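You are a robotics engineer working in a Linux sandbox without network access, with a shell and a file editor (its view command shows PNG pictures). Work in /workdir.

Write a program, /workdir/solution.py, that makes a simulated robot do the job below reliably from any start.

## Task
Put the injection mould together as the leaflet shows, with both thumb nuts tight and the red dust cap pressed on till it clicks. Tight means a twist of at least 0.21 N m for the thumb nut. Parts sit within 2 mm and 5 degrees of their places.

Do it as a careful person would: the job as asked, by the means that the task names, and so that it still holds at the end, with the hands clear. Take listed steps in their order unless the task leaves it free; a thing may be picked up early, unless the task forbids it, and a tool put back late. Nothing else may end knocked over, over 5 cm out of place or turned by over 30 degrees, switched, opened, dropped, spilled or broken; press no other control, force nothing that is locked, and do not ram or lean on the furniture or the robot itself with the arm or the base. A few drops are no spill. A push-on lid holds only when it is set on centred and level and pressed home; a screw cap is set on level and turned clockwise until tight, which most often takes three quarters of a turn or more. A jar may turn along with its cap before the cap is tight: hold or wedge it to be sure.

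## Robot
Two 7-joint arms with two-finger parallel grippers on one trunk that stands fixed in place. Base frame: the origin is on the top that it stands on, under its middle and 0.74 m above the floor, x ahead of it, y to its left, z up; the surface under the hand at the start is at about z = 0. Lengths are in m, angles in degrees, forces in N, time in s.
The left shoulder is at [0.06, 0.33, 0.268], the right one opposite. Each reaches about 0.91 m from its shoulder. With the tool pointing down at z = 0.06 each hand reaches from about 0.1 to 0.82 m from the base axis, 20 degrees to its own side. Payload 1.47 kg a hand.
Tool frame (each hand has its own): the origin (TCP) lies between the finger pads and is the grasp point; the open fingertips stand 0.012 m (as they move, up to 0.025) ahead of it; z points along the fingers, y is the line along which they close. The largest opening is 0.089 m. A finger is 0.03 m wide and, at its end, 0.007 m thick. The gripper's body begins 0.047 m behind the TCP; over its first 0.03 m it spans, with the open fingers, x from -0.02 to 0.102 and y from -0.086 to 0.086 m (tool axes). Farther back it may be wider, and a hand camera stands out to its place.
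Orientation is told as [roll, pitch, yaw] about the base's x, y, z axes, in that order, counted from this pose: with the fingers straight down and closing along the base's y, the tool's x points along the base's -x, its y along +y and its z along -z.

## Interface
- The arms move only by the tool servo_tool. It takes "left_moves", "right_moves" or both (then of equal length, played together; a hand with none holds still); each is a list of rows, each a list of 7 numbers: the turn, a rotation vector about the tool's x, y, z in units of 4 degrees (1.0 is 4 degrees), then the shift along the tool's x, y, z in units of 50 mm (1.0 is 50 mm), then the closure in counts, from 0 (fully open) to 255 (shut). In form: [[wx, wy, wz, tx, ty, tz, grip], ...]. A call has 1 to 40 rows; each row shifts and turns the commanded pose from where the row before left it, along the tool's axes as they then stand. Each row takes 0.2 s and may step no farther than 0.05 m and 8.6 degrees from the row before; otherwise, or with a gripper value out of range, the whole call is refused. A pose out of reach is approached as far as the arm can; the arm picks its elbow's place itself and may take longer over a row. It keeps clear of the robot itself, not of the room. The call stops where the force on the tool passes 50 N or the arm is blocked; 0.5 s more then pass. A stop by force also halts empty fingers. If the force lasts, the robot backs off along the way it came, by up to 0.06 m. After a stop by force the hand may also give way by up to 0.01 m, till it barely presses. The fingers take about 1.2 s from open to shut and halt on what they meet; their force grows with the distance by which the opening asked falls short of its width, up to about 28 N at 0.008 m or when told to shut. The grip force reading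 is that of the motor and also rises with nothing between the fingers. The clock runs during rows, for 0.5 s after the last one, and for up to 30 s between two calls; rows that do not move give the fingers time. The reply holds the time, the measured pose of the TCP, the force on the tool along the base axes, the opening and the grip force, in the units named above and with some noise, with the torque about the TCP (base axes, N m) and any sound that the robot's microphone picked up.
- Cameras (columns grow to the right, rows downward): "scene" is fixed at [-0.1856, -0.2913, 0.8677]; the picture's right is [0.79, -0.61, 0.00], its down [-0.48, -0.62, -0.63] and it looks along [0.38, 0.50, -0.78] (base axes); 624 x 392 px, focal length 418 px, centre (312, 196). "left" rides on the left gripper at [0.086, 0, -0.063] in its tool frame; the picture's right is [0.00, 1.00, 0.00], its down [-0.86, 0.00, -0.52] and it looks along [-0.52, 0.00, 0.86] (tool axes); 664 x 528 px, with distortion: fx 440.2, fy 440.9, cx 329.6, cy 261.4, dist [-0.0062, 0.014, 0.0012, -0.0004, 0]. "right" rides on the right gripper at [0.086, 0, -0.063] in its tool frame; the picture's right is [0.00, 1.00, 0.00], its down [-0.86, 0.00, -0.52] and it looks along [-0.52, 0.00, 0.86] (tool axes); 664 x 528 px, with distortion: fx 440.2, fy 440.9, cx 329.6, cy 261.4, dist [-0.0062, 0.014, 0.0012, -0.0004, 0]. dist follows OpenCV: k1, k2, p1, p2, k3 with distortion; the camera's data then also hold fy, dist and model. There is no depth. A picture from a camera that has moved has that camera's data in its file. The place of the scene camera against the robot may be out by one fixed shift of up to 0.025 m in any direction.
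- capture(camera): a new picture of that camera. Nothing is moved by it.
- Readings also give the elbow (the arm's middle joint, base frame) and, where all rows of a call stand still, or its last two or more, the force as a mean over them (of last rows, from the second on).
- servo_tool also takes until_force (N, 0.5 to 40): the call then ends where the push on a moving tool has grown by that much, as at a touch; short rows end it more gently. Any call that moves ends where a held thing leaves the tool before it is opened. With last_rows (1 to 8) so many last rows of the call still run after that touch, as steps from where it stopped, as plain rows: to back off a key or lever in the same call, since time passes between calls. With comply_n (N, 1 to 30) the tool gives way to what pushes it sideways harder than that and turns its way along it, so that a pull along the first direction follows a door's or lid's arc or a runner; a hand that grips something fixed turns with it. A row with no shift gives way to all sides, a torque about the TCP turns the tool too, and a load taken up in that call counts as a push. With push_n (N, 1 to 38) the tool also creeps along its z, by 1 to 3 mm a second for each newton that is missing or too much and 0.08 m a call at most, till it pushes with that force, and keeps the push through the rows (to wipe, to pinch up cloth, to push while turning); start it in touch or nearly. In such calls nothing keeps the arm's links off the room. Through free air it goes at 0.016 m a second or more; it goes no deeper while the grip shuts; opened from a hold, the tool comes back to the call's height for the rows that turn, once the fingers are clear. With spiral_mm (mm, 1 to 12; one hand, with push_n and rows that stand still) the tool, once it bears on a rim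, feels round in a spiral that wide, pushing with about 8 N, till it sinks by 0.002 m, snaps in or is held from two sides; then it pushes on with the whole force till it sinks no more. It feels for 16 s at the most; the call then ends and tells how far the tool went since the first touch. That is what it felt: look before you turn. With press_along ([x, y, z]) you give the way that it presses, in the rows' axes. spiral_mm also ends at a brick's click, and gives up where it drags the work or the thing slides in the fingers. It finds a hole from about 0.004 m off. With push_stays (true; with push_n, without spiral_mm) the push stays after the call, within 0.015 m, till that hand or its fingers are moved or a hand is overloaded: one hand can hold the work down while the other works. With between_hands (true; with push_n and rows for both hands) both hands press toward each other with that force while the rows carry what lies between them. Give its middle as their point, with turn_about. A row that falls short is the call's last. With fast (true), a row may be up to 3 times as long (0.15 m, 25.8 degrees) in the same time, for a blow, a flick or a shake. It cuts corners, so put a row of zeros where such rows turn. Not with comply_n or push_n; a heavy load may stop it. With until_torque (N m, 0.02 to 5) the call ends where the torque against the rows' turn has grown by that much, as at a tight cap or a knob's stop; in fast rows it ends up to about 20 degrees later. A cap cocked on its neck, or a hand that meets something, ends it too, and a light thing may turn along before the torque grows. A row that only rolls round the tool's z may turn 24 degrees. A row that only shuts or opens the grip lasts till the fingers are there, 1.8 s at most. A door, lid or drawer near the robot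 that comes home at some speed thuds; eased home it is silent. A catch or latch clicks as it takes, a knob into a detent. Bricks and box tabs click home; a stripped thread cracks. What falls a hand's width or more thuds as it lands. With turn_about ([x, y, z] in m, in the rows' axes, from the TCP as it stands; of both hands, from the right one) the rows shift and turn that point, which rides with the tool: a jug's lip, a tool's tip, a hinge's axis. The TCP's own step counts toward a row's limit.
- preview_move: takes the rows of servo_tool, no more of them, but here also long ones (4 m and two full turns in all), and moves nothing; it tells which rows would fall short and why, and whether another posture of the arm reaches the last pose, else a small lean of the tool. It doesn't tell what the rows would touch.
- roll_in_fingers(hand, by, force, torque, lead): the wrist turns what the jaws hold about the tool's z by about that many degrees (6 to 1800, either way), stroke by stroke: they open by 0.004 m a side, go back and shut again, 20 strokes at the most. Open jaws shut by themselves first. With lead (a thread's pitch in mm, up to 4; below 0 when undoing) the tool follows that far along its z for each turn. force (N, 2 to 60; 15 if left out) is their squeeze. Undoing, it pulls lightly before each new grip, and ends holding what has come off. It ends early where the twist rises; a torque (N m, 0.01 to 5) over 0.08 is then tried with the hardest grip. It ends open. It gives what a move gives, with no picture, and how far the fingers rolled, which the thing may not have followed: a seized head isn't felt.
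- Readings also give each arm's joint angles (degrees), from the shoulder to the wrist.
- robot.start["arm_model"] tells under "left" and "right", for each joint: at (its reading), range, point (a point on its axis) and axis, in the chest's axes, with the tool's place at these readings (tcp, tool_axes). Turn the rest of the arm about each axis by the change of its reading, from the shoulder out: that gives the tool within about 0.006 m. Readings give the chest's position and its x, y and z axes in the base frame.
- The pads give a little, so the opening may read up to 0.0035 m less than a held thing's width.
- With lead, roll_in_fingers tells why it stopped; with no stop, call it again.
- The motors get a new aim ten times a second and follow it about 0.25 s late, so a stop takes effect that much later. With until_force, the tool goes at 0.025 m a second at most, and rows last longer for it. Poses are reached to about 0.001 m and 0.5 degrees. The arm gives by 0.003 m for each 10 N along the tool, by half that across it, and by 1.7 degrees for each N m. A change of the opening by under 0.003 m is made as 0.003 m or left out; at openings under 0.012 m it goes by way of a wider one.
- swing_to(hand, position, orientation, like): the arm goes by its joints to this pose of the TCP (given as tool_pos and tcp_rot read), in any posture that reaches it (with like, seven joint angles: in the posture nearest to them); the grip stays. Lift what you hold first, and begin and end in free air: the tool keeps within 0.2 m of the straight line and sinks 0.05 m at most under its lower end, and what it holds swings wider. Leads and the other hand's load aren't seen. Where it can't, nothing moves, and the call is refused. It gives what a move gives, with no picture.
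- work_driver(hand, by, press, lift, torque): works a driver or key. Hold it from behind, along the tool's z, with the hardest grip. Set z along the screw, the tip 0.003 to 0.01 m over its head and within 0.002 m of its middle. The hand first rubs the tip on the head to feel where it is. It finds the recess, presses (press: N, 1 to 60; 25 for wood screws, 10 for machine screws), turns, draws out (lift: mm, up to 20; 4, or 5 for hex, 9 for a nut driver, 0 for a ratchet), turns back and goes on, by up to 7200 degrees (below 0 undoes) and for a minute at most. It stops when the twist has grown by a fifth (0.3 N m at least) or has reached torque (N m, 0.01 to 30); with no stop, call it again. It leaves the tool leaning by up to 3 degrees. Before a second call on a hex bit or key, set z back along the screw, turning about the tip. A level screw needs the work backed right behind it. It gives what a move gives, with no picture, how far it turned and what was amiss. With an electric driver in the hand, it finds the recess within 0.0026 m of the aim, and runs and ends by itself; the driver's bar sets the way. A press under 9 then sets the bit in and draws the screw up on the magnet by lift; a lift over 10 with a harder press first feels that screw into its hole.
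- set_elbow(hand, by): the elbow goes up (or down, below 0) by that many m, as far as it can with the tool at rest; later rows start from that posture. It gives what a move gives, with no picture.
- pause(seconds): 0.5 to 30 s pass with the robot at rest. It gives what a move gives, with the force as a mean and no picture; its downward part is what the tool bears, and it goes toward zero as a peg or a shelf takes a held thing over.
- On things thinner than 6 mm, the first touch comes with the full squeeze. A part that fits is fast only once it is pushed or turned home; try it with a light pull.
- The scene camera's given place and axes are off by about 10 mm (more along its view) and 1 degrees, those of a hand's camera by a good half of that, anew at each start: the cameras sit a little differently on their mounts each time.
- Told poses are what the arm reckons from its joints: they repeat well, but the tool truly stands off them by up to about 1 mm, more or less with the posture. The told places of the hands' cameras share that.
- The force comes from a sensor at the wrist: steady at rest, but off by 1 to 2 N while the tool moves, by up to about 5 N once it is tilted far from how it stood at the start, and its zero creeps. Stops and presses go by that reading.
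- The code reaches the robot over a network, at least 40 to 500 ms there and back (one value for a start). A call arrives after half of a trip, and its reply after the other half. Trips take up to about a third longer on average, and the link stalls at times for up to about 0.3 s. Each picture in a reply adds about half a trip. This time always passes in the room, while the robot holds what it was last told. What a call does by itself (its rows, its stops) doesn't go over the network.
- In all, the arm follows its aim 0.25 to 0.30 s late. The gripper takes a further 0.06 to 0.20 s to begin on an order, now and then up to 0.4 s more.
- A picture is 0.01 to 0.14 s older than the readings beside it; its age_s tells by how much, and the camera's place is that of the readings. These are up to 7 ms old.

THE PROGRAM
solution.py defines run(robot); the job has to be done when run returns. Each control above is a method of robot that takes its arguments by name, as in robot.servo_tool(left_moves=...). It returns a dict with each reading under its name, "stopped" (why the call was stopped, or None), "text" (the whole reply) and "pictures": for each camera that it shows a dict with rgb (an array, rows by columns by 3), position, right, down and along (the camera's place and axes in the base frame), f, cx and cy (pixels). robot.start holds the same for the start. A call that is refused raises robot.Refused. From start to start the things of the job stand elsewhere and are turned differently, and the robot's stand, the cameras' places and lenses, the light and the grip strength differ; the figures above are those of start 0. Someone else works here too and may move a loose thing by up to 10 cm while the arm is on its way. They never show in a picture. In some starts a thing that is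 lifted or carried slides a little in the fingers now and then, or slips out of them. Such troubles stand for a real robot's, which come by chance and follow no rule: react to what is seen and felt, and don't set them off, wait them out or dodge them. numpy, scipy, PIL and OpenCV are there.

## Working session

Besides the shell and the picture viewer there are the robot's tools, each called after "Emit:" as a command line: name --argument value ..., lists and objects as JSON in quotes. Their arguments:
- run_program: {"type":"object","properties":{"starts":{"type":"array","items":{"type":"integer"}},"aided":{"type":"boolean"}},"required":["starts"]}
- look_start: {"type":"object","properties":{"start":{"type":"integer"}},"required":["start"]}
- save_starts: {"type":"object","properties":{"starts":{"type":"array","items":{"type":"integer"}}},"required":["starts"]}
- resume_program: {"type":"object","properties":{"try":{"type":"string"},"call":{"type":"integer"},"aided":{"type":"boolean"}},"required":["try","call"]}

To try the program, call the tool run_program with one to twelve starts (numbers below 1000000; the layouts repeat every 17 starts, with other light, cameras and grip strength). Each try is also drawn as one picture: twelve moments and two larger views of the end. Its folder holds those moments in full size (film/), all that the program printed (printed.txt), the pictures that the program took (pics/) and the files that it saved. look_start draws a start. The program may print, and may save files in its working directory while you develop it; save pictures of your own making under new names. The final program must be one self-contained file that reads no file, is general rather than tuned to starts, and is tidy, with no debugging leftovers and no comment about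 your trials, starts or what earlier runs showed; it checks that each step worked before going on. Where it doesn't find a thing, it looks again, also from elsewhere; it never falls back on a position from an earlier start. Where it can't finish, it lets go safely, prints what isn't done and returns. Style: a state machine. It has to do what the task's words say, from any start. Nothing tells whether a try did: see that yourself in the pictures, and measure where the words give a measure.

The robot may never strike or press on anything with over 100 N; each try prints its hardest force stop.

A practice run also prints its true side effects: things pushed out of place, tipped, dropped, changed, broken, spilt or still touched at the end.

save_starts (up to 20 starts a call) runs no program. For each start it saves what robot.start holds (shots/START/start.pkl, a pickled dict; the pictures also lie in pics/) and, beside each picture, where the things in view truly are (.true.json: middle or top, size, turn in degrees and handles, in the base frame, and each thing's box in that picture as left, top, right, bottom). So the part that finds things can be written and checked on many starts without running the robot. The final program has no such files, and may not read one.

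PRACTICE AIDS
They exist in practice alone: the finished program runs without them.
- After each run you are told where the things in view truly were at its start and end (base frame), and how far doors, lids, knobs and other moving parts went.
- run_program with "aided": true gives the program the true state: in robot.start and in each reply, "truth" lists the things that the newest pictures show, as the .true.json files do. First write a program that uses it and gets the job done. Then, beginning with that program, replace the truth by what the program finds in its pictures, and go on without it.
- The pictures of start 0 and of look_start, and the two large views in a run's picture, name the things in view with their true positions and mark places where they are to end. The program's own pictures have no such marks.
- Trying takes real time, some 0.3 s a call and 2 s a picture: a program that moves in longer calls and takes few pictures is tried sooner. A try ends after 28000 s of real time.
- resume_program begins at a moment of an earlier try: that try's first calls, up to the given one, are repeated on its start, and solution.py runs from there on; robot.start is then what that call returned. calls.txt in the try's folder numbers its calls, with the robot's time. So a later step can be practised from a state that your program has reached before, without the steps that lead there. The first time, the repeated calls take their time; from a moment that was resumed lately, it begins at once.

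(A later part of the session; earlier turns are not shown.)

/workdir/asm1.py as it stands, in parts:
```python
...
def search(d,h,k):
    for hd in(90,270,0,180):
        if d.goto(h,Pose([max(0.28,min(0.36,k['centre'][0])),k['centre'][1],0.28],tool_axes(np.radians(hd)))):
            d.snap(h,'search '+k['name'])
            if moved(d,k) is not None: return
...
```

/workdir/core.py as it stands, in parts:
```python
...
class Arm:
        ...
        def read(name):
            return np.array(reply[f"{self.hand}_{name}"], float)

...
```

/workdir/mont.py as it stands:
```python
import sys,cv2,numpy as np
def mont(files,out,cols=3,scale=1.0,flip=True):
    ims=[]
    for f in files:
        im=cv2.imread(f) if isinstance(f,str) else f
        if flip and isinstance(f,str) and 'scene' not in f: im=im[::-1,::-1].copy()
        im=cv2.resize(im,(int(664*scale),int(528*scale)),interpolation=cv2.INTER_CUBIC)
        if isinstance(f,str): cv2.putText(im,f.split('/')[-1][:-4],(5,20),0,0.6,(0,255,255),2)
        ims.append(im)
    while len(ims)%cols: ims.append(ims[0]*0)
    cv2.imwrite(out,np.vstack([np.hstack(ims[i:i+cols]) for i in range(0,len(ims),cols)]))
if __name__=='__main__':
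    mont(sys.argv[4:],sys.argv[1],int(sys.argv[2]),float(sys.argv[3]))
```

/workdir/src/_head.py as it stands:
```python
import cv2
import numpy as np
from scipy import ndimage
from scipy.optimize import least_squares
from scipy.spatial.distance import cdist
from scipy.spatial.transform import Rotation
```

```bash
cd /workdir && cat > t12.py <<'E'
import glob,re,numpy as np
for f in sorted(glob.glob('runs/009*/log.txt')):
    for b in open(f).read().split('== ')[1:]:
        m=re.match(r'\d+ (\D+?) (left|right) \((.*?), (.*?)\)',b)
        t=re.search(r' touch.*?foot \[(.*?)\]',b);p=re.search(r' push (.*?)foot \[(.*?)\] \[(.*?)\]',b);q=re.search(r'pushed +\[(.*?)\] tilt (\d+)',b);e=re.search(r'placed (.*)',b)
        if not t: continue
        tz=float(t[1].split()[2]);P=np.array(p[2].split(),float)
        if tz>4 or m[4]!='0' or int(q[2])>2 or np.abs(P).max()>3: print(f.split('/')[1][9:],m[1].split()[-1],'lean',m[4],'touch',t[1],'|',p[1][29:50],P,'F',p[3],'tilt',q[2],e[1])
E
python3 t12.py | tr -s ' '
```

```text
10 insert lean 26 touch -0.3 0.2 -0. | it sank and bears ag [-0.1 -0. -0.4] F 0.3 0. 2. tilt 0 [ 0. -0. 0.] 0 
10 pillar lean 0 touch 0.6 -1.3 6.8 | it sank and bears ag [1.1 0.1 6.3] F -0.3 -1.5 0.1 tilt 3 [ 0. -0. 0.] 0 
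10 pillar lean 26 touch 0.5 -0.3 0.3 | [ 0.8 0. -1.1] F 0.4 1. 11.3 tilt 2 [-0. -0. 0.] 0 
10 pillar lean 31 touch 0.4 -0.1 0.8 | it sank and bears ag [-0.2 0.4 0.6] F 0.4 -0.8 0.3 tilt 3 [ 0. -0. 0.] 0 
11 pin lean 0 touch 0. -0.9 -0.2 | [ 0.6 -2.1 -0.6] F -2. 3. 12.2 tilt 3 [0. 0. 0.] 0 
11 pin lean 0 touch 0.4 0.7 29.2 | it sank and bears ag [-1. 0. -1.2] F 1. 0.8 1. tilt 3 [ 0. -0. 0.] 0 
12 pin lean 0 touch 0.2 1.8 0.3 | [ 0.8 3. -0.2] F -1.5 -1.5 10.2 tilt 3 [ 0. -0. 0.] 0 
12 pillar lean 12 touch 0.1 -0.7 -0.2 | it sank and bears ag [ 0.4 -0.7 -0.3] F -0.1 -0.3 1.1 tilt 2 [ 0. -0. 0.] 0 
12 pillar lean 0 touch 0.9 0.8 15. | : it sank and bears a [ 0.3 0.8 -0.4] F 0.8 -0.5 0.6 tilt 2 [-0. -0. 0.] 0 
12 nut lean 31 touch -0.4 0.5 -0.9 | : it sank and bears a [-0.3 0.4 -1.4] F 0.8 -0.3 0.8 tilt 0 [ 0. -0. 0.] 0 
13 insert lean 0 touch 0. 0.8 15.4 | : it sank and bears a [0.2 0.7 0.1] F 0. 0.9 0.1 tilt 0 [ 0. -0. 0.] 0 
13 pin lean 0 touch 0.5 -0.4 0.1 | [ 0.9 -0.8 -0.2] F -4.6 1.3 10.8 tilt 3 [0. 0. 0.] 0 
13 pillar lean 0 touch -0. -0.3 14.7 | it sank and bears ag [ 0.1 0.4 -0.6] F 0.3 -0.8 0.5 tilt 2 [-0. -0. 0.] 0 
13 pillar lean 0 touch 0.1 1.1 14.9 | : it sank and bears a [ 0.8 1.2 -0.4] F 0. -0.2 1.5 tilt 2 [ 0. -0. 0.] 0 
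13 nut lean 31 touch -0.9 -0.1 0.1 | : it sank and bears a [-0.5 0.2 -0.7] F -0.1 0.8 0.6 tilt 0 [ 0. -0. 0.] 0 
14 pin lean 31 touch 0.7 0.2 0.2 | [-0.4 -0.2 -1.8] F -2.1 1.7 10. tilt 0 [ 0. -0. 0.] 0 
14 pin lean 26 touch 0.1 -0.3 -0.3 | : it sank and bears a [ 1. -1.1 -1.1] F -1.1 1.3 1.7 tilt 3 [1. 0. 0.] 0 
14 nut lean 0 touch 0.6 0.3 -1.9 | [ 0.5 0.6 -3.2] F -4.6 -1.2 10.6 tilt 0 [ 0. -0. 0.] 0 
14 nut lean 12 touch 0.3 -0.3 -0.6 | : it sank and bears a [ 0.3 -0.3 -0.7] F 0. -0.6 0.9 tilt 0 [0. 0. 0.] 0 
15 pillar lean 0 touch 0.9 -0.8 3.2 | [ 1. -0.8 3.1] F -4.3 -1.9 9.1 tilt 1 [-0. 0. 0.] 0 
15 nut lean 12 touch 0. -0.3 -0.3 | : it sank and bears a [ 0.1 -0.3 -0.4] F -0.6 0.4 1.1 tilt 0 [ 0. -0. 0.] 0 
15 bush lean 26 touch -0.2 -0.2 -0. | : it sank and bears a [-0.8 0.4 -0.2] F 0.9 -1.2 1.2 tilt 1 [-1. 1. 0.5] 0 
15 ring lean 0 touch -0.1 -0.3 17.3 | it sank and bears ag [-1.4 0.9 -1.1] F 0.8 -1.3 1.4 tilt 0 [-1. 1. 0.] 0 
15 cap lean 0 touch 0.2 0.1 7.5 | [ 1.6 0.1 -0.7] F -5.3 0. 7.9 tilt 0 [ 1. -1. 0.5] 0 
16 insert lean 0 touch -0.1 0.4 15.6 | it sank and bears ag [-0.6 -1. 0.4] F 1.4 -0.7 -0.3 tilt 0 [-1. -0. 0.] 0 
16 pillar lean 20 touch 0.7 0.2 0.2 | [ 0.7 0.7 -4.5] F -0.2 -0.1 8.5 tilt 1 [-0. -0. 0.] 0 
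16 ring lean 31 touch 0.8 1.5 17.8 | [ 8.3 3.1 13.4] F 4.5 2.1 5.1 tilt 0 [-1. -1. 0.] 0 
16 cap lean 0 touch -0.1 0. 7.3 | : it sank and bears a [ 0.1 0.8 -2.3] F -1. -0.7 1.6 tilt 0 [ 0. -0. 0.5] 0 
4 insert lean 0 touch 0.8 0.4 16.1 | it sank and bears ag [-0.1 -0.3 -1.5] F 0.1 -0.1 0.4 tilt 0 [ 0. -0. 0.] 0 
4 pin lean 0 touch -0.4 0.2 -0.3 | [ 0.3 2.1 -0.6] F -1. -2.4 10.7 tilt 3 [ 0. -0. 0.] 0 
4 pillar lean 26 touch 0.9 0.2 -1. | it sank and bears ag [ 1.5 0.6 -3.1] F 0. -1.5 0.2 tilt 2 [ 0. -0. 0.] 0 
4 pillar lean 12 touch 0.4 0.3 -1.2 | it sank and bears ag [ 1.2 -0.1 -2.8] F -0.7 -0.6 0.6 tilt 2 [ 0. -0. 0.] 0 
5 pin lean 0 touch 0.5 0.4 -0.5 | [ 1.3 -1.3 -1.1] F -2.3 1.2 9.9 tilt 3 [ 0. -0. 0.] 0 
5 pillar lean 26 touch 1.2 -0.5 -0.6 | it sank and bears ag [ 0.5 -0.3 -2. ] F 0.1 0.3 1.3 tilt 2 [-0. -0. 0.] 0 
7 insert lean 0 touch 0.2 0.2 15.7 | it sank and bears ag [-0. 0.5 -0.6] F 0.9 -0.9 0.1 tilt 0 [ 0. -0. 0.] 0 
7 pillar lean 31 touch 0.7 0.1 -0.1 | : it sank and bears a [ 0.6 -0.2 -0.4] F 0.7 0.7 0.5 tilt 2 [-0. -0. 0.] 0 
7 bush lean 0 touch 0.2 -0.9 17.3 | : it sank and bears a [ 0.2 -0.7 -0.1] F -0.2 0.7 1.4 tilt 0 [ 0. -1. 0.5] 0 
8 insert lean 0 touch 0.1 0.5 15.2 | it sank and bears ag [-0.5 0.7 -0.3] F 1. -0.6 -0.4 tilt 1 [ 0. -0. 0.] 0 
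8 pin lean 0 touch -0.1 -0.5 0.3 | [ 0.6 -2.2 0. ] F -2.1 0.8 9.6 tilt 3 [ 0. -0. 0.] 0 
8 pillar lean 0 touch 0.2 -0.4 15.3 | it sank and bears ag [-0.6 -0.9 -0.4] F 0.6 1.3 1. tilt 3 [-0. -0. 0.] 0 
8 pillar lean 0 touch 0.1 -0.6 15.4 | : it sank and bears a [-0. -0.8 -0.5] F -0.8 -0.3 1.5 tilt 2 [ 0. -0. 0.] 0 
8 pillar lean 12 touch 0.4 -0.4 -1.1 | it sank and bears ag [ 0.7 -0.7 -2.1] F 0. 0.8 1.2 tilt 2 [-0. -0. 0.] 0 
8 pillar lean 26 touch 0.8 -0.3 -1.2 | [-0.2 -0.4 -2.3] F 4.6 0.1 8.1 tilt 2 [ 0. -0. 0.] 0 
8 cap lean 31 touch 0.7 -0. 0.4 | [-0.5 0.5 -0.2] F 1.3 -5.7 10.4 tilt 0 [-1. 1. 0.5] 0 
9 pin lean 26 touch 0.1 0. -0. | [ 2.4 -0.1 -1.7] F -1.9 4.6 4.9 tilt 2 [ 0. -0. 0.] 0 
9 pin lean 26 touch 1.2 -0.1 -0. | [ 2.7 0.1 -1.8] F -2.9 5.1 4.9 tilt 3 [ 0. -0. 0.] 0 
9 cap lean 31 touch 0.7 -0.6 1.4 | [ 0.3 -1. 1.2] F 0.1 3.4 7.3 tilt 1 [-1. -0. 0.5] 0 
```

```bash
cd /workdir && ls -la && ls runs && cat build.sh && wc -l src/* *.py
```

```text
total 160
drwxr-xr-x  9 agent agent  4096 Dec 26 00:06 .
drwxr-xr-x 22 root  root   4096 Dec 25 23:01 ..
drwxr-xr-x  2 agent agent  4096 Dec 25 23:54 __pycache__
-rw-r--r--  1 agent agent  4508 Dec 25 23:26 asm0.py
-rw-r--r--  1 agent agent  7377 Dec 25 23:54 asm1.py
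-rw-r--r--  1 agent agent   218 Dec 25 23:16 build.sh
-rw-r--r--  1 agent agent 17027 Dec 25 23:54 core.py
-rw-r--r--  1 agent agent  3045 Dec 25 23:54 dev.py
-rw-r--r--  1 agent agent   474 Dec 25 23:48 ds.py
-rw-r--r--  1 agent agent  2329 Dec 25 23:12 exp.py
-rw-r--r--  1 agent agent  2845 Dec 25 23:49 expA.py
-rw-r--r--  1 agent agent  4069 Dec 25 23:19 gather.py
-rw-r--r--  1 agent agent   682 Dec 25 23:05 mont.py
drwxr-xr-x  2 agent agent  4096 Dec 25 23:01 pics
drwxr-xr-x 26 agent agent  4096 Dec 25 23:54 runs
drwxr-xr-x 19 agent agent  4096 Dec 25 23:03 shots
-rw-r--r--  1 agent agent   457 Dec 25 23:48 show.py
-rw-r--r--  1 agent agent    63 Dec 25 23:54 solution.py
drwxr-xr-x  2 agent agent  4096 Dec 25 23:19 src
drwxr-xr-x  3 agent agent  4096 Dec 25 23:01 start0
-rw-r--r--  1 agent agent   537 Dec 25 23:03 t1.py
-rw-r--r--  1 agent agent   579 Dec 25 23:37 t10.py
-rw-r--r--  1 agent agent   643 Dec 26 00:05 t11.py
-rw-r--r--  1 agent agent   640 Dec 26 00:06 t12.py
-rw-r--r--  1 agent agent  1026 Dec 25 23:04 t2.py
-rw-r--r--  1 agent agent   762 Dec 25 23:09 t3.py
-rw-r--r--  1 agent agent  2548 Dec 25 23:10 t4.py
-rw-r--r--  1 agent agent  1102 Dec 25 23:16 t5.py
-rw-r--r--  1 agent agent  1011 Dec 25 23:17 t6.py
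-rw-r--r--  1 agent agent   581 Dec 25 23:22 t7.py
-rw-r--r--  1 agent agent   653 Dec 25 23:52 t8.py
-rw-r--r--  1 agent agent  1751 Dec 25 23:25 t9.py
drwxr-xr-x  2 agent agent  4096 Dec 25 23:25 tmp
-rw-r--r--  1 agent agent  1019 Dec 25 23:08 vis0.py
002_start0
003_start0
004_start6
005_start16
006_start6
007_start0
007_start1
007_start2
007_start3
008_start3
008_start5
008_start6
009_start10
009_start11
009_start12
009_start13
009_start14
009_start15
009_start16
009_start4
009_start5
009_start7
009_start8
009_start9
cd /workdir; python3 - <<'P'
import glob
parts=[open('src/_head.py').read().strip('\n')]+[open(f).read().strip('\n') for f in sorted(glob.glob('src/[a-z]_*.py'))]
open('core.py','w').write('\n\n\n'.join(parts)+'\n')
P
    7 src/_head.py
  175 src/a_kin.py
  131 src/b_room.py
   73 src/c_arm.py
    3 src/d_view.py
   64 asm0.py
  106 asm1.py
  396 core.py
   53 dev.py
    8 ds.py
   41 exp.py
   51 expA.py
   74 gather.py
   13 mont.py
    9 show.py
    2 solution.py
   11 t1.py
   10 t10.py
   11 t11.py
    8 t12.py
   16 t2.py
   13 t3.py
   42 t4.py
   21 t5.py
   15 t6.py
    7 t7.py
   13 t8.py
   31 t9.py
   20 vis0.py
 1424 total
```

```bash
cd /workdir && cat src/_head.py src/a_kin.py src/b_room.py
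```

```text
import cv2
import numpy as np
from scipy import ndimage
from scipy.optimize import least_squares
from scipy.spatial.distance import cdist
from scipy.spatial.transform import Rotation

# --------------------------------------------------------------------------
# Geometry helpers
# --------------------------------------------------------------------------
MM = 1e-3
UP = np.array([0.0, 0.0, 1.0])
DOWNWARD = np.diag([-1.0, 1.0, -1.0])


def spin(axis, angle):
    """Rotation matrices about axis 0, 1 or 2 for an array of angles."""
    angle = np.asarray(angle, float)
    out = np.zeros(angle.shape + (3, 3))
    i, j = (axis + 1) % 3, (axis + 2) % 3
    out[..., axis, axis] = 1.0
    out[..., i, i] = out[..., j, j] = np.cos(angle)
    out[..., j, i] = np.sin(angle)
    out[..., i, j] = -out[..., j, i]
    return out


def unit(v):
    return v / np.maximum(np.linalg.norm(v, axis=-1, keepdims=True), 1e-12)


def wrap(angle, period=2 * np.pi):
    return (angle + period / 2) % period - period / 2


def lifted(xy, z):
    return np.array([xy[0], xy[1], z])


class Pose:
    """A rigid frame with origin p and axes in the columns of R."""

    def __init__(self, p=(0.0, 0.0, 0.0), R=np.eye(3)):
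        self.p, self.R = np.array(p, float), np.array(R, float)

    def __matmul__(self, other):
        return Pose(self.p + self.R @ other.p, self.R @ other.R)

    def inverse(self):
        return Pose(-self.R.T @ self.p, self.R.T)

    def outward(self, points):
        return np.asarray(points) @ self.R.T + self.p

    def inward(self, points):
        return (np.asarray(points) - self.p) @ self.R

    def shifted(self, shift):
        return Pose(self.p + shift, self.R)

    def raised(self, height):
        return self.shifted(UP * height)

    def nudged(self, six):
        """Shifted and turned by a six-vector given in the frame's own axes."""
        return self @ Pose(six[:3], Rotation.from_rotvec(six[3:6]).as_matrix())

    @property
    def heading(self):
        return np.arctan2(self.R[1, 0], self.R[0, 0])


def tool_axes(heading, lean=0.0):
    """Tool pointing down, its camera toward heading, its body leaning that way by lean."""
    return spin(2, heading) @ spin(1, lean) @ np.diag([1.0, -1.0, -1.0])


# --------------------------------------------------------------------------
# The arms: kinematics and a ball model of the robot
# --------------------------------------------------------------------------
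SHOULDER = {"left": np.array([0.06, 0.33, 0.268]), "right": np.array([0.06, -0.33, 0.268])}
JOINT_SIGN = {"left": np.array([-1, 1, -1, 1, -1, 1, -1]), "right": np.ones(7)}
JOINT_LOW = np.radians([-175, -116, -175, -3, -175, -95, -175])
JOINT_HIGH = np.radians([175, 118, 175, 181, 175, 178, 175])
JOINT_AXIS = (2, 1, 2, 1, 2, 1, 2)
UPPER_ARM = np.array([0.0525, 0.0, 0.293])
FOREARM = np.array([-0.0775, 0.0, 0.3425])
WRIST_TO_TCP = np.array([-0.076, 0.0, 0.247])
OTHER = {"left": "right", "right": "left"}

# Balls (x, y, z, radius) in the frame that follows each joint; the last frame is the tool's.
LINK_BALLS = [np.array(balls) * MM for balls in (
    [(0, 10, -50, 48), (0, 10, 0, 50), (0, 50, 0, 48)],
    [(0, 95, 0, 46), (0, 90, 50, 44), (0, 65, 100, 46), (0, 0, 110, 50), (0, 0, 160, 48)],
    [(10, 0, 215, 48), (52, 5, 285, 46), (52, -30, 293, 46)],
    [(0, -80, 0, 42), (-40, -70, 30, 40), (-77, -35, 55, 42), (-77, 0, 70, 42), (-77, 0, 120, 40),
     (-77, 0, 165, 40)],
    [(0, 0, -140, 40), (0, -45, -100, 30), (0, -72, -50, 26), (0, -65, 0, 38)],
    [(0, -10, 0, 40), (-38, 0, 0, 40), (-76, 0, -25, 42), (-76, 0, 10, 42), (-76, 0, 45, 42)],
    [(0, 0, -160, 42), (0, 16, -120, 40), (0, -16, -120, 40), (0, 22, -80, 36), (0, -22, -80, 36),
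     (0, 35, -45, 26), (0, -35, -45, 26), (0, 15, -5, 22), (0, -15, -5, 22),
     (94, 0, -78, 24), (60, 0, -105, 12), (-45, 0, -110, 14)],
)]
LINK_OF_BALL = np.concatenate([[i] * len(balls) for i, balls in enumerate(LINK_BALLS)])
BALL_RADIUS = np.concatenate(LINK_BALLS)[:, 3]
MAY_TOUCH = np.argwhere(LINK_OF_BALL[None] - LINK_OF_BALL[:, None] >= 3)
TRUNK_BALLS = np.array(
    [(60, side * 330, z, 48) for side in (-1, 1) for z in (25, 60, 95, 130, 165)]
    + [(0, 0, 25, 52), (25, 0, 85, 32), (-20, 0, 85, 32), (-65, 0, 85, 32)]
    + [(-0.2 * z, 0, 100 + z, 30) for z in range(0, 700, 50)]) * MM


def link_frames(hand, q):
    """Origins and axes of the frames after each joint, for postures q of shape (n, 7)."""
    p = np.tile(SHOULDER[hand], (len(q), 1))
    R = np.tile(np.eye(3), (len(q), 1, 1))
    frames = []
    for joint, step in enumerate((None, None, None, UPPER_ARM, FOREARM, None, WRIST_TO_TCP)):
        if step is not None:
            p = p + R @ step
        R = R @ spin(JOINT_AXIS[joint], q[:, joint] + (np.pi if joint == 6 else 0.0))
        frames.append((p, R))
    return frames


def arm_balls(hand, q):
    mirror = (1, JOINT_SIGN[hand][0], 1)
    return np.concatenate([p[:, None] + (balls[:, :3] * mirror) @ R.transpose(0, 2, 1)
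                           for (p, R), balls in zip(link_frames(hand, q), LINK_BALLS)], axis=1)


def postures(hand, pose, step=np.radians(4)):
    """All postures within the joint ranges that reach a pose, sampled along the last joint."""
    inward = pose.inward(SHOULDER[hand])
    q7 = wrap(np.arctan2(-inward[1], inward[0]) + np.pi + np.arange(0, 2 * np.pi, step))
    R6 = pose.R @ spin(2, -q7 - np.pi)
    reach = pose.p - R6 @ WRIST_TO_TCP - SHOULDER[hand]
    upper, fore = np.linalg.norm(UPPER_ARM), np.linalg.norm(FOREARM)
    bend = ((reach ** 2).sum(1) - upper ** 2 - fore ** 2) / (2 * upper * fore)
    q4 = (np.arccos(np.clip(bend, -1, 1)) + np.arcsin(UPPER_ARM[0] / upper)
          - np.arcsin(FOREARM[0] / fore))
    R34 = spin(1, q4)
    local, roll, line, pivot = unit(UPPER_ARM + R34 @ FOREARM), R34[..., 2], unit(reach), R6[..., 1]
    across = unit(np.cross(pivot, line))
    along = np.cross(across, pivot)
    share = (local * roll).sum(1) / np.maximum((along * line).sum(1), 1e-9)
    valid = (np.abs(bend) < 0.985) & (np.abs(share) < 1)

    def basis(first, second):
        third = unit(np.cross(first, second))
        return np.stack([first, np.cross(third, first), third], -1)

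    found = []
    for side in (1, -1):
        axis = share[:, None] * along + side * np.sqrt(np.maximum(1 - share ** 2, 0))[:, None] * across
        R3 = basis(line, axis) @ basis(local, roll).transpose(0, 2, 1)
        R56 = (R3 @ R34).transpose(0, 2, 1) @ R6
        q5, q6 = np.arctan2(-R56[:, 0, 1], R56[:, 1, 1]), np.arctan2(-R56[:, 2, 0], R56[:, 2, 2])
        for flip in (1, -1):
            q1 = np.arctan2(flip * R3[:, 1, 2], flip * R3[:, 0, 2])
            q2 = flip * np.arccos(np.clip(R3[:, 2, 2], -1, 1))
            q3 = np.arctan2(flip * R3[:, 2, 1], -flip * R3[:, 2, 0])
            found.append(np.stack([q1, q2, q3, q4, q5, q6, q7], 1)[valid])
    q = np.concatenate(found)
    return q[joint_room(q) > np.radians(3)]


def joint_room(q):
    return np.minimum(q - JOINT_LOW, JOINT_HIGH - q).min(-1)


def robot_clearance(hand, q, other_q):
    """Least gap between an arm in postures q and itself, the trunk and the other arm."""
    balls = arm_balls(hand, q)
    i, j = MAY_TOUCH.T
    own = np.linalg.norm(balls[:, i] - balls[:, j], axis=2) - BALL_RADIUS[i] - BALL_RADIUS[j]
    centres = np.concatenate([TRUNK_BALLS[:, :3], arm_balls(OTHER[hand], other_q[None])[0]])
    radii = np.concatenate([TRUNK_BALLS[:, 3], BALL_RADIUS])
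    moving = LINK_OF_BALL >= 2
    gaps = cdist(balls[:, moving].reshape(-1, 3), centres) - radii
    gaps = gaps.min(1).reshape(len(q), -1) - BALL_RADIUS[moving]
    return np.minimum(own.min(1), gaps.min(1))
# --------------------------------------------------------------------------
# The gripper's shape, obstacles, and paths between postures
# --------------------------------------------------------------------------
FULL_OPENING = 0.0887
TRAVEL_Z = 0.15
CLUTTER_Z = 0.095


def tip_reach(opening):
    """How far the fingertips stand ahead of the TCP; the fingers swing on 55 mm links."""
    return 0.055 * np.sqrt(1 - ((opening / 2 - 0.0089) / 0.055) ** 2) - 0.030


def gripper_balls(opening):
    """Balls (x, y, z, radius) that outline the fingers, the body and the camera, in tool axes."""
    pad, tip = opening / 2 / MM, tip_reach(opening) / MM
    balls = [(x, side * (pad + out), tip - back, radius)
             for side in (-1, 1)
             for out, back, radius in ((3.5, 2.5, 3.5), (3.5, 8, 3.5), (3.5, 14, 3.5), (7, 24, 7),
                                       (7, 34, 7), (7, 44, 7), (16, 52, 12), (24, 66, 16))
             for x in np.linspace(radius - 15.5, 15.5 - radius, 5)]
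    return np.concatenate([np.array(balls) * MM, LINK_BALLS[-1][[0, 1, 2, 3, 4, -3, -2, -1]]])


class Solid:
    """An obstacle: a box with half sizes along its frame's axes, its outline grown by a radius."""

    def __init__(self, pose, half, radius=0.0):
        self.pose, self.half, self.radius = pose, np.array(half, float), radius

    def distance(self, points):
        d = np.abs(self.pose.inward(points)) - self.half
        side = (np.linalg.norm(np.maximum(d[..., :2], 0), axis=-1)
                + np.minimum(d[..., :2].max(-1), 0) - self.radius)
        return (np.hypot(np.maximum(side, 0), np.maximum(d[..., 2], 0))
                + np.minimum(np.maximum(side, d[..., 2]), 0))


def gap_to(solids, centres, radii):
    """Least gap between balls (on the last axis but one) and some solids."""
    gap = np.full(centres.shape[:-2], np.inf)
    for solid in solids:
        gap = np.minimum(gap, (solid.distance(centres) - radii).min(-1))
    return gap


def posture_cost(q, clearance):
    """Low for a plain elbow-up posture that is well clear of the robot and of the joints' ends."""
    return (0.25 * np.abs(q[:, 2]) + 0.5 * np.abs(q[:, 4]) + 0.5 * np.maximum(np.abs(q[:, 0]) - 2, 0)
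            + 8 * np.maximum(0.2 - joint_room(q), 0) + 60 * np.maximum(0.05 - clearance, 0))


def best_postures(hand, poses, other_q):
    """The cheapest run of like postures through poses that follow each other, with its cost."""
    runs, cost = None, None
    for pose in poses:
        q = postures(hand, pose)
        q = q[(np.abs(q[:, [2, 4]]).max(1) < 1.4) & (q[:, 5] > 0.2)]
        clearance = robot_clearance(hand, q, other_q) if len(q) else np.zeros(0)
        q, clearance = q[clearance > 0.02], clearance[clearance > 0.02]
        if not len(q):
            return None, np.inf
        if runs is None:
            runs, cost = q[:, None], posture_cost(q, clearance)
            continue
        change = cdist(runs[:, -1], q)
        nearest = change.argmin(1)
        step = change.min(1)
        cost = np.maximum(cost, posture_cost(q, clearance)[nearest]) + 0.2 * step
        cost[step > 1.2] = np.inf
        runs = np.concatenate([runs, q[nearest, None]], axis=1)
    return runs[cost.argmin()], cost.min()


def plan_swing(hand, start, goal, other_q, walls, load):
    """Postures to swing through from start to goal, keeping the hand and its load high and clear."""
    carried = np.concatenate([LINK_BALLS[-1], gripper_balls(FULL_OPENING)[2::5], load])

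    def margins(q):
        p, R = link_frames(hand, q)[-1]
        balls = p[:, None] + carried[:, :3] @ R.transpose(0, 2, 1)
        return np.stack([robot_clearance(hand, q, other_q) - 0.045,
                         gap_to(walls, balls, carried[:, 3]) - 0.03,
                         gap_to(walls, arm_balls(hand, q), BALL_RADIUS) - 0.03,
                         (balls[..., 2] - carried[:, 3]).min(1) - CLUTTER_Z,
                         0.1 * (-R[:, 2, 2] - 0.7)], 1)

    ends = np.array([start, goal])
    lacking = np.minimum(margins(ends), 0) - 0.003

    def line(a, b):
        return np.linspace(a, b, int(np.abs(b - a).max() / 0.08) + 3)

    def is_clear(a, b):
        q = line(a, b)
        nearness = np.clip(2 - cdist(q, ends, "chebyshev") / 0.5, 0, 1)
        return (margins(q) >= (nearness[..., None] * lacking).min(1)).all()

    def legs(a, b):
        p = link_frames(hand, line(a, b))[-1][0]
        straight = np.linspace(p[0], p[-1], len(p))
        if np.linalg.norm(p - straight, axis=1).max() < 0.1 and p[:, 2].min() > p[[0, -1], 2].min() - 0.02:
            return [b]
        return legs(a, (a + b) / 2) + legs((a + b) / 2, b)

    chance = np.random.default_rng(0)
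    trees = [[(start, None)], [(goal, None)]]
    path = [start, goal] if is_clear(start, goal) else None
    for attempt in range(600):
        if path:
            return [q for a, b in zip(path, path[1:]) for q in legs(a, b)]
        mix, spread = chance.uniform(0, 1), 0.15 + min(attempt / 200, 0.6)
        q = start + mix * (goal - start) + spread * chance.normal(size=7)
        q[[2, 4, 5]] = 0.3 * q[2], 0.3 * q[4], np.pi - q[1] - q[3]
        if joint_room(q) < 0.05 or margins(q[None]).min() < 0:
            continue
        joined = []
        for tree in trees:
            near = sorted(tree, key=lambda node: np.linalg.norm(node[0] - q))[:3]
            parent = next((node for node in near if is_clear(node[0], q)), None)
            if parent is not None:
                tree.append((q, parent))
                joined.append(tree[-1])
        if len(joined) == 2:
            halves = [[], []]
            for half, node in zip(halves, joined):
                while node is not None:
                    half.append(node[0])
                    node = node[1]
            path = halves[0][::-1] + halves[1][1:]
    return None
```

```bash
cd /workdir && cat src/c_arm.py src/d_view.py dev.py
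```

```text
# --------------------------------------------------------------------------
# One arm: readings, moves and its camera
# --------------------------------------------------------------------------
CAMERA_MOUNT = Pose([0.0861, 0.0, -0.063], Rotation.from_euler("xyz", [-31.15, 0, 90], degrees=True).as_matrix())
PARKED = {"left": np.radians([100, 5, 0, 100, 0, 75, 0]), "right": np.radians([-100, 5, 0, 100, 0, 75, 0])}


class Setback(Exception):
    """A step did not work out; the state machine decides what to try next."""


class Arm:
    def __init__(self, robot, hand):
        self.robot, self.hand = robot, hand
        self.mount = CAMERA_MOUNT
        self.counts = 0.0
        self.note(robot.start)
        self.aim = self.pose

    def note(self, reply):
        """Take the arm's state from a reply."""
        def read(name):
            return np.array(reply[f"{self.hand}_{name}"], float)

        turn = Rotation.from_euler("xyz", read("tcp_rot"), degrees=True).as_matrix()
        self.pose = Pose(read("tool_pos"), turn @ DOWNWARD)
        self.q = np.radians(read("joint angles")) * JOINT_SIGN[self.hand]
        self.force, self.moment = read("contact_force"), read("moment")
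        self.opening = float(read("opening"))
        self.stopped, self.text = reply["stopped"], reply["text"]

    def rows(self, goals, step):
        """Servo rows that lead along straight lines from the commanded pose through the goals."""
        rows, at = [], self.aim
        for goal in goals:
            turn = Rotation.from_matrix(at.R.T @ goal.R).as_rotvec()
            count = int(max(np.linalg.norm(goal.p - at.p) / step, np.linalg.norm(turn) / 0.1)) + 1
            for k in range(count):
                axes = at.R @ Rotation.from_rotvec(turn * k / count).as_matrix()
                shift = axes.T @ (goal.p - at.p) / count
                rows.append([*np.degrees(turn / count) / 4, *shift / 0.05, self.counts])
            at = goal
        return [[float(value) for value in row] for row in rows]

    def can_follow(self, *goals):
        reply = self.robot.preview_move(**{f"{self.hand}_moves": self.rows(goals, 0.03)})
        return "fall short" not in reply["text"]

    def move(self, *goals, step=0.025, rest=0, **options):
        """Move straight through the goals; True if nothing stopped the move."""
        rows = self.rows(goals, step) + [[0.0] * 6 + [self.counts]] * rest
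        self.note(self.robot.servo_tool(**{f"{self.hand}_moves": rows}, **options))
        self.aim = goals[-1]
        if self.stopped:
            self.aim = Pose(self.pose.p, self.aim.R)
        return not self.stopped

    def grip(self, opening):
        self.counts = float(np.clip(255 * (1 - opening / FULL_OPENING), 0, 255))
        self.move(self.aim)

    def swing(self, q):
        p, R = (part[0] for part in link_frames(self.hand, q[None])[-1])
        self.note(self.robot.swing_to(
            hand=self.hand, position=p.tolist(),
            orientation=Rotation.from_matrix(R @ DOWNWARD).as_euler("xyz", degrees=True).tolist(),
            like=np.degrees(q * JOINT_SIGN[self.hand]).tolist()))
        self.aim = self.pose if self.stopped else Pose(p, R)

    def look(self):
        """A picture with the arm at rest."""
        self.note(self.robot.pause(seconds=0.5))
        return View(self, self.robot.capture(camera=self.hand)["pictures"][self.hand])
class View:
    def __init__(self, arm, picture):
        self.rec=dict(picture,hand=arm.hand,p=arm.pose.p,R=arm.pose.R,q=arm.q,opening=arm.opening)
import sys,time,pickle; sys.path.insert(0,'/workdir')
from core import *
np.set_printoptions(suppress=True,precision=1,linewidth=170)
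class Spy:
    def __init__(s,robot): s.r=robot;s.start=robot.start;s.Refused=robot.Refused;s.truth=robot.start.get('truth');s.n=0
    def __getattr__(s,n):
        def f(**kw):
            s.n+=1
            r=getattr(s.r,n)(**kw)
            if n=='capture': s.truth=r.get('truth')
            s.last=r
            return r
        return f
class Dev:
    def __init__(s,robot):
        s.robot=Spy(robot);s.arms={h:Arm(s.robot,h) for h in('left','right')}
        s.walls=[Solid(Pose([0.75,0,0]),[0.3,2,0.25]),Solid(Pose([1.6,0,0]),[1,3,3])];s.recs=[];s.known=[]
    def go(s,h,q):
        a=s.arms[h]
        path=plan_swing(h,a.q,q,s.arms[OTHER[h]].q,s.walls,np.zeros((0,4)))
        if path is None: print('NOPATH',h,np.degrees(a.q),np.degrees(q));return False
        for w in path:
            q0=a.q
            try: a.swing(w)
            except s.robot.Refused as e: print('REFUSED',h,np.degrees(q0),np.degrees(w),e);return False
            if a.stopped: print('!! swing',h,np.degrees(w),np.degrees(a.q-w),a.stopped);return False
        return True
    def snap(s,h,tag,**extra):
        a=s.arms[h];a.note(s.robot.pause(seconds=0.5));o=s.arms[OTHER[h]];o.note(s.robot.last)
        pic=s.robot.capture(camera=h)['pictures'][h]
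        s.recs.append(dict({k:v for k,v in pic.items() if k!='rgb'},call=s.robot.n,counts=a.counts,hand=h,p=a.pose.p,R=a.pose.R,q=a.q,opening=a.opening,tag=tag,truth=s.robot.truth,op=o.pose.p,oR=o.pose.R,**extra))
        for t in s.robot.truth or []:
            if tag=='survey' and not any(k['name']==t['name'] and np.hypot(*(np.array(k['centre'][:2])-t['centre'][:2]))<0.003 for k in s.known): s.known.append(t)
    def reach(s,h,poses): return best_postures(h,poses,s.arms[OTHER[h]].q)
    def goto(s,h,*poses):
        qs,c=s.reach(h,poses)
        if qs is None: print('unreachable',h,poses[0].p);return False
        return s.go(h,qs[0])
    def park(s,h):
        if np.abs(s.arms[h].q-PARKED[h]).max()>0.3: s.go(h,PARKED[h])
    def survey(s):
        for h in('left','right'): s.park(h)
        for h,sg in(('left',1),('right',-1)):
            for hd,ys in((90,(0.6,0.36,0.12)),(-90,(-0.05,0.2,0.45))):
                for y in ys:
                    if s.goto(h,Pose([0.33,sg*y,0.28],tool_axes(np.radians(sg*hd)))): s.snap(h,'survey')
            s.park(h)
        pb=[k for k in s.known if k['name']=='pillar block'][0]['centre'];s.base=np.array([pb[0]+0.02,pb[1]-0.285,0])
        s.walls=[Solid(Pose([s.base[0]+1.45,0,0]),[1,3,3]),Solid(Pose([s.base[0]+1.34,s.base[1]-1.65,0]),[1,1,3])]
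        for lf in [k for k in s.known if 'leaflet' in k['name']]:
            R=spin(2,np.radians(lf['yaw']+90));foot=np.array([*lf['centre'][:2],0])-R[:,0]*0.0965
            R=R@spin(1,np.radians(30));s.walls.append(Solid(Pose(foot+R@[0.1,0,0.15],R),[0.1,0.21,0.16]))
    def save(s): pickle.dump(dict(recs=s.recs,known=s.known,base=s.base),open('data.pkl','wb'))
```

```bash
cd /workdir && cat asm1.py ds.py show.py
```

```text
from dev import *
# name, width, tip height above foot, seats (x,y,entry z of the foot, seat z)
STEPS=[('core insert',25,20,[(0,27,30,12),(0,-27,30,12)]),('core pin',8,34,[(0,27,44,12),(0,-27,44,12)]),
('guide pillar',12,27,[(16,56,30,12),(-16,56,30,12),(16,-56,30,12),(-16,-56,30,12)]),('cavity plate',58,3,[(0,0,68,30)]),
('thumb nut',28,5,[(0,83,68,58),(0,-83,68,58)]),('sprue bush',22,24,[(0,0,50,30.5)]),('locating ring',38,2,[(0,0,71,50)]),('dust cap',28,2,[(0,0,71,60.5)])]
def run(robot):
    sys.stdout=open('log.txt','w',buffering=1);d=Dev(robot);d.survey()
    try: work(d)
    finally: d.save()
def inhand(d,a,name):
    ts=[t for t in d.robot.truth if t['name']==name]
    if not ts: return 'unseen'
    t=min(ts,key=lambda t:np.linalg.norm(t['centre']-a.pose.p))
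    return f"{a.pose.inward(t['centre'])*1e3} tilt {t['tilt']} open {a.opening*1e3:.1f}"
def work(d):
    for h in('left','right'):
        for hd,z in((0,0.15),(90,0.15),(180,0.15),(270,0.15),(45,0.22),(225,0.22)):
            if d.goto(h,Pose(d.base+UP*z,tool_axes(np.radians(hd)))): d.snap(h,'calib')
        d.park(h)
    for name,w,tip,seats in STEPS:
        parts=[k for k in d.known if k['name']==name]
        if len(parts)!=len(seats): print('!! COUNT',name,[p['centre'] for p in parts])
        for i,(k,seat) in enumerate(zip(parts,seats)):
          for attempt in range(5):
            if one(d,name,w,tip,k,seat): break
          else: print('!! GAVE UP',name)
    for hd in (0,90,180,270): 
        if d.goto(d.h,Pose(d.base+UP*0.17,tool_axes(np.radians(hd)))): d.snap(d.h,'final')
    d.park(d.h)
def moved(d,k):
    ts=[t for t in d.robot.truth if t['name']==k['name'] and not any(o is not k and o['name']==k['name'] and np.linalg.norm(np.array(o['centre'])-t['centre'])<0.004 for o in d.known)]
    if not ts: print('!! NOT IN VIEW',k['name']);return None
    t=min(ts,key=lambda t:np.linalg.norm(np.array(t['centre'])-k['centre']))
    sh=(np.array(t['centre'])-k['centre'])*1e3
    if np.linalg.norm(sh)>1.5:
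        print('!! MOVED',k['name'],sh,t['yaw']-k['yaw'],t['tilt'],t['foot_top_z']);k.update(t);return True
    return False
def search(d,h,k):
    for hd in(90,270,0,180):
        if d.goto(h,Pose([max(0.28,min(0.36,k['centre'][0])),k['centre'][1],0.28],tool_axes(np.radians(hd)))):
            d.snap(h,'search '+k['name'])
            if moved(d,k) is not None: return
def one(d,name,w,tip,k,seat):
            if k['tilt']>20: print('!! LYING',k);return True
            foot=np.array([*k['centre'][:2],k['foot_top_z'][0]]);up=tip*MM+tip_reach(w*MM)
            best=[]
            for h in('left','right'):
                for hd,lean in[(hd,l) for hd in(range(0,360,15) if name!='cavity plate' else (k['yaw'],k['yaw']+180)) for l in(0,12,-12,20,-20,26,31)]:
                    if (h,hd,lean) in k.setdefault('bad',[]): continue
                    L=np.radians(lean);R=tool_axes(np.radians(hd),L);off=np.sign(lean)*0.006
                    tcp=foot+UP*(tip*MM+(0.015-abs(off))*abs(np.sin(L)))-R@[off,0,tip_reach(w*MM)]
                    ps=[Pose(lifted(tcp,z),R) for z in(0.15,0.09,tcp[2])]
                    g=min(gap_to(d.walls,p.outward(LINK_BALLS[-1][:,:3]),LINK_BALLS[-1][:,3]) for p in ps)
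                    if g<0.012: continue
                    qs,c=best_postures(h,ps,PARKED[OTHER[h]])
                    others=[Solid(Pose(o['centre'],spin(2,np.radians(o['yaw']))),np.array(o['size'])/2) for o in d.known if o is not k and 'leaflet' not in o['name']]+[Solid(Pose(d.base),[.036,.1,.03])]
                    B=gripper_balls(w*MM+0.014);g=gap_to(others,ps[-1].outward(B[:,:3]),B[:,3])
                    if qs is not None and np.isfinite(c): best.append((c+abs(lean)/25+0.3*np.linalg.norm(foot-SHOULDER[h])+200*max(0,0.006-g),h,(hd,lean),qs,ps,g))
            if not best: print('!! UNREACH',k);return True
            c,h,hd,qs,ps,g=min(best,key=lambda b:b[0]);a=d.arms[h];o=OTHER[h];d.h=h
            print('==',d.robot.n,name,h,hd,'%.2f'%c,foot*1e3,'gap %.0f'%(g*1e3))
            d.park(o)
            if not d.go(h,qs[0]) or not a.can_follow(ps[-1],ps[0]): print('!! NOGO',d.robot.last['text'][:200]);k['bad'].append((h,*hd));return False
            a.grip(w*MM+0.014);d.snap(h,'hover '+name)
            m=moved(d,k)
            if m is None: search(d,h,k);return False
            if m: return False
            a.move(ps[0].raised(-0.06));d.snap(h,'close '+name)
            if moved(d,k): a.move(ps[0]);return False
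            a.move(ps[-1],until_force=8)
            if a.stopped: print('!! down',a.stopped,(a.pose.p-ps[-1].p)*1e3)
            a.grip(0);d.snap(h,'gripped '+name);print(' gripped',inhand(d,a,name));held=ps[-1].inverse()@Pose(foot,spin(2,np.radians(hd[0])));FT=lambda:((a.pose@held).p-d.base)*1e3-np.array(seat)[[0,1,3]]
            a.move(ps[0])
            if a.stopped: print('!! lift',a.stopped)
            d.snap(h,'lifted '+name);print(' lifted ',inhand(d,a,name))
            def lost():
                if a.opening>w*MM-0.004: return False
                print('!! LOST',a.text[-300:].split('chest axes')[-1]);a.grip(0.06);k0=list(k['centre'])
                if moved(d,k) is None: search(d,h,k)
                return True
            if lost(): return False
            tgt=d.base+np.array(seat[:3])*MM
            best=[]
            for hd2 in((90,270) if hd[1]==0 or name=='cavity plate' else (0,180,30,150,210,330)):
                ps=[Pose([*tgt[:2],z],spin(2,np.radians(hd2)))@held.inverse() for z in(0.12,tgt[2]+0.012,seat[3]*MM-0.008)]
                qs,c=d.reach(h,ps)
                if qs is not None: best.append((c+0.01*len(best),qs,ps))
            if not best: print('!! NO PLACE');a.move(a.aim.raised(tcp[2]-0.15),until_force=5);a.grip(0.06);a.move(a.aim.raised(0.1));return True
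            c,qs,ps=min(best,key=lambda b:b[0]);d.go(h,qs[0])
            if a.stopped: print('!! carry',a.stopped)
            d.snap(h,'over '+name);print(' over   ',inhand(d,a,name))
            if lost(): return False
            a.move(ps[1])
            if a.stopped: print('!! near',a.stopped)
            d.snap(h,'near '+name);f0=a.force;print(' near   ',inhand(d,a,name))
            if lost(): return False
            t=min([t for t in d.robot.truth if t['name']==name],key=lambda t:np.linalg.norm(t['centre']-a.pose.p));fix=lifted(tgt-t['centre'],0)*0.7;print(' fix',fix*1e3)
            a.move(ps[1].shifted(fix-UP*0.006),ps[2].shifted(fix),until_force=8,step=0.005);print(' touch',(a.stopped or '')[:70],'foot',FT(),a.force-f0)
            far=FT()[2]>6
            a.move(a.aim,rest=8,push_n=30 if name=='dust cap' else 10,**(dict(spiral_mm=3,press_along=(-a.aim.R[2]).tolist()) if far or hd[1] else {}));print(' push',a.stopped,'foot',FT(),a.force-f0,a.text.split('chest axes')[1].split('\n')[1:],[(n,v) for n,v in d.robot.last.items() if 'sound' in n or 'heard' in n]);a.aim=Pose(a.pose.p,a.aim.R)
            d.snap(h,'pushed '+name);print(' pushed ',inhand(d,a,name))
            a.grip(w*MM+0.012);a.move(ps[1].raised(0.02));d.snap(h,'placed '+name);a.move(ps[0])
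            t=min([t for t in d.robot.truth if t['name']==name],key=lambda t:np.linalg.norm(t['centre']-tgt));k.update(t)
            e=np.r_[(t['centre']-tgt)[:2]*1e3,t['foot_top_z'][0]*1e3-seat[3]]
            print(' placed',e,t['tilt'],'!! OFF' if np.abs(e).max()>1.6 or t['tilt']>3 else '')
            return True
import pickle,cv2,glob,numpy as np
def load(run):
    d=pickle.load(open(f'runs/{run}/data.pkl','rb'))
    files=sorted([f for f in glob.glob(f'runs/{run}/pics/*.png') if '/000_' not in f and 'scene' not in f],key=lambda f:int(f.split('/')[-1].split('_')[0]))
    assert len(files)==len(d['recs']),(len(files),len(d['recs']))
    for r,f in zip(d['recs'],files): r['file']=f
    return d
def rgb(r): return r['rgb'] if 'rgb' in r else cv2.imread(r['file'])[...,::-1].copy()
import sys,pickle,cv2,numpy as np
from mont import mont
from ds import *
d=load(sys.argv[1])
if len(sys.argv)==2: print(' '.join(f"{i}:{r['hand'][0]}{r['tag'].replace(' ','_')}" for i,r in enumerate(d['recs'])));sys.exit()
ims=[]
for i in [int(a) for a in sys.argv[4:]]:
    r=d['recs'][i];im=rgb(r)[::-1,::-1,::-1].copy();cv2.putText(im,f"{i} {r['tag']}",(5,20),0,0.6,(0,255,255),2);ims.append(im)
mont(ims,'tmp/m.png',int(sys.argv[2]),float(sys.argv[3]))
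```

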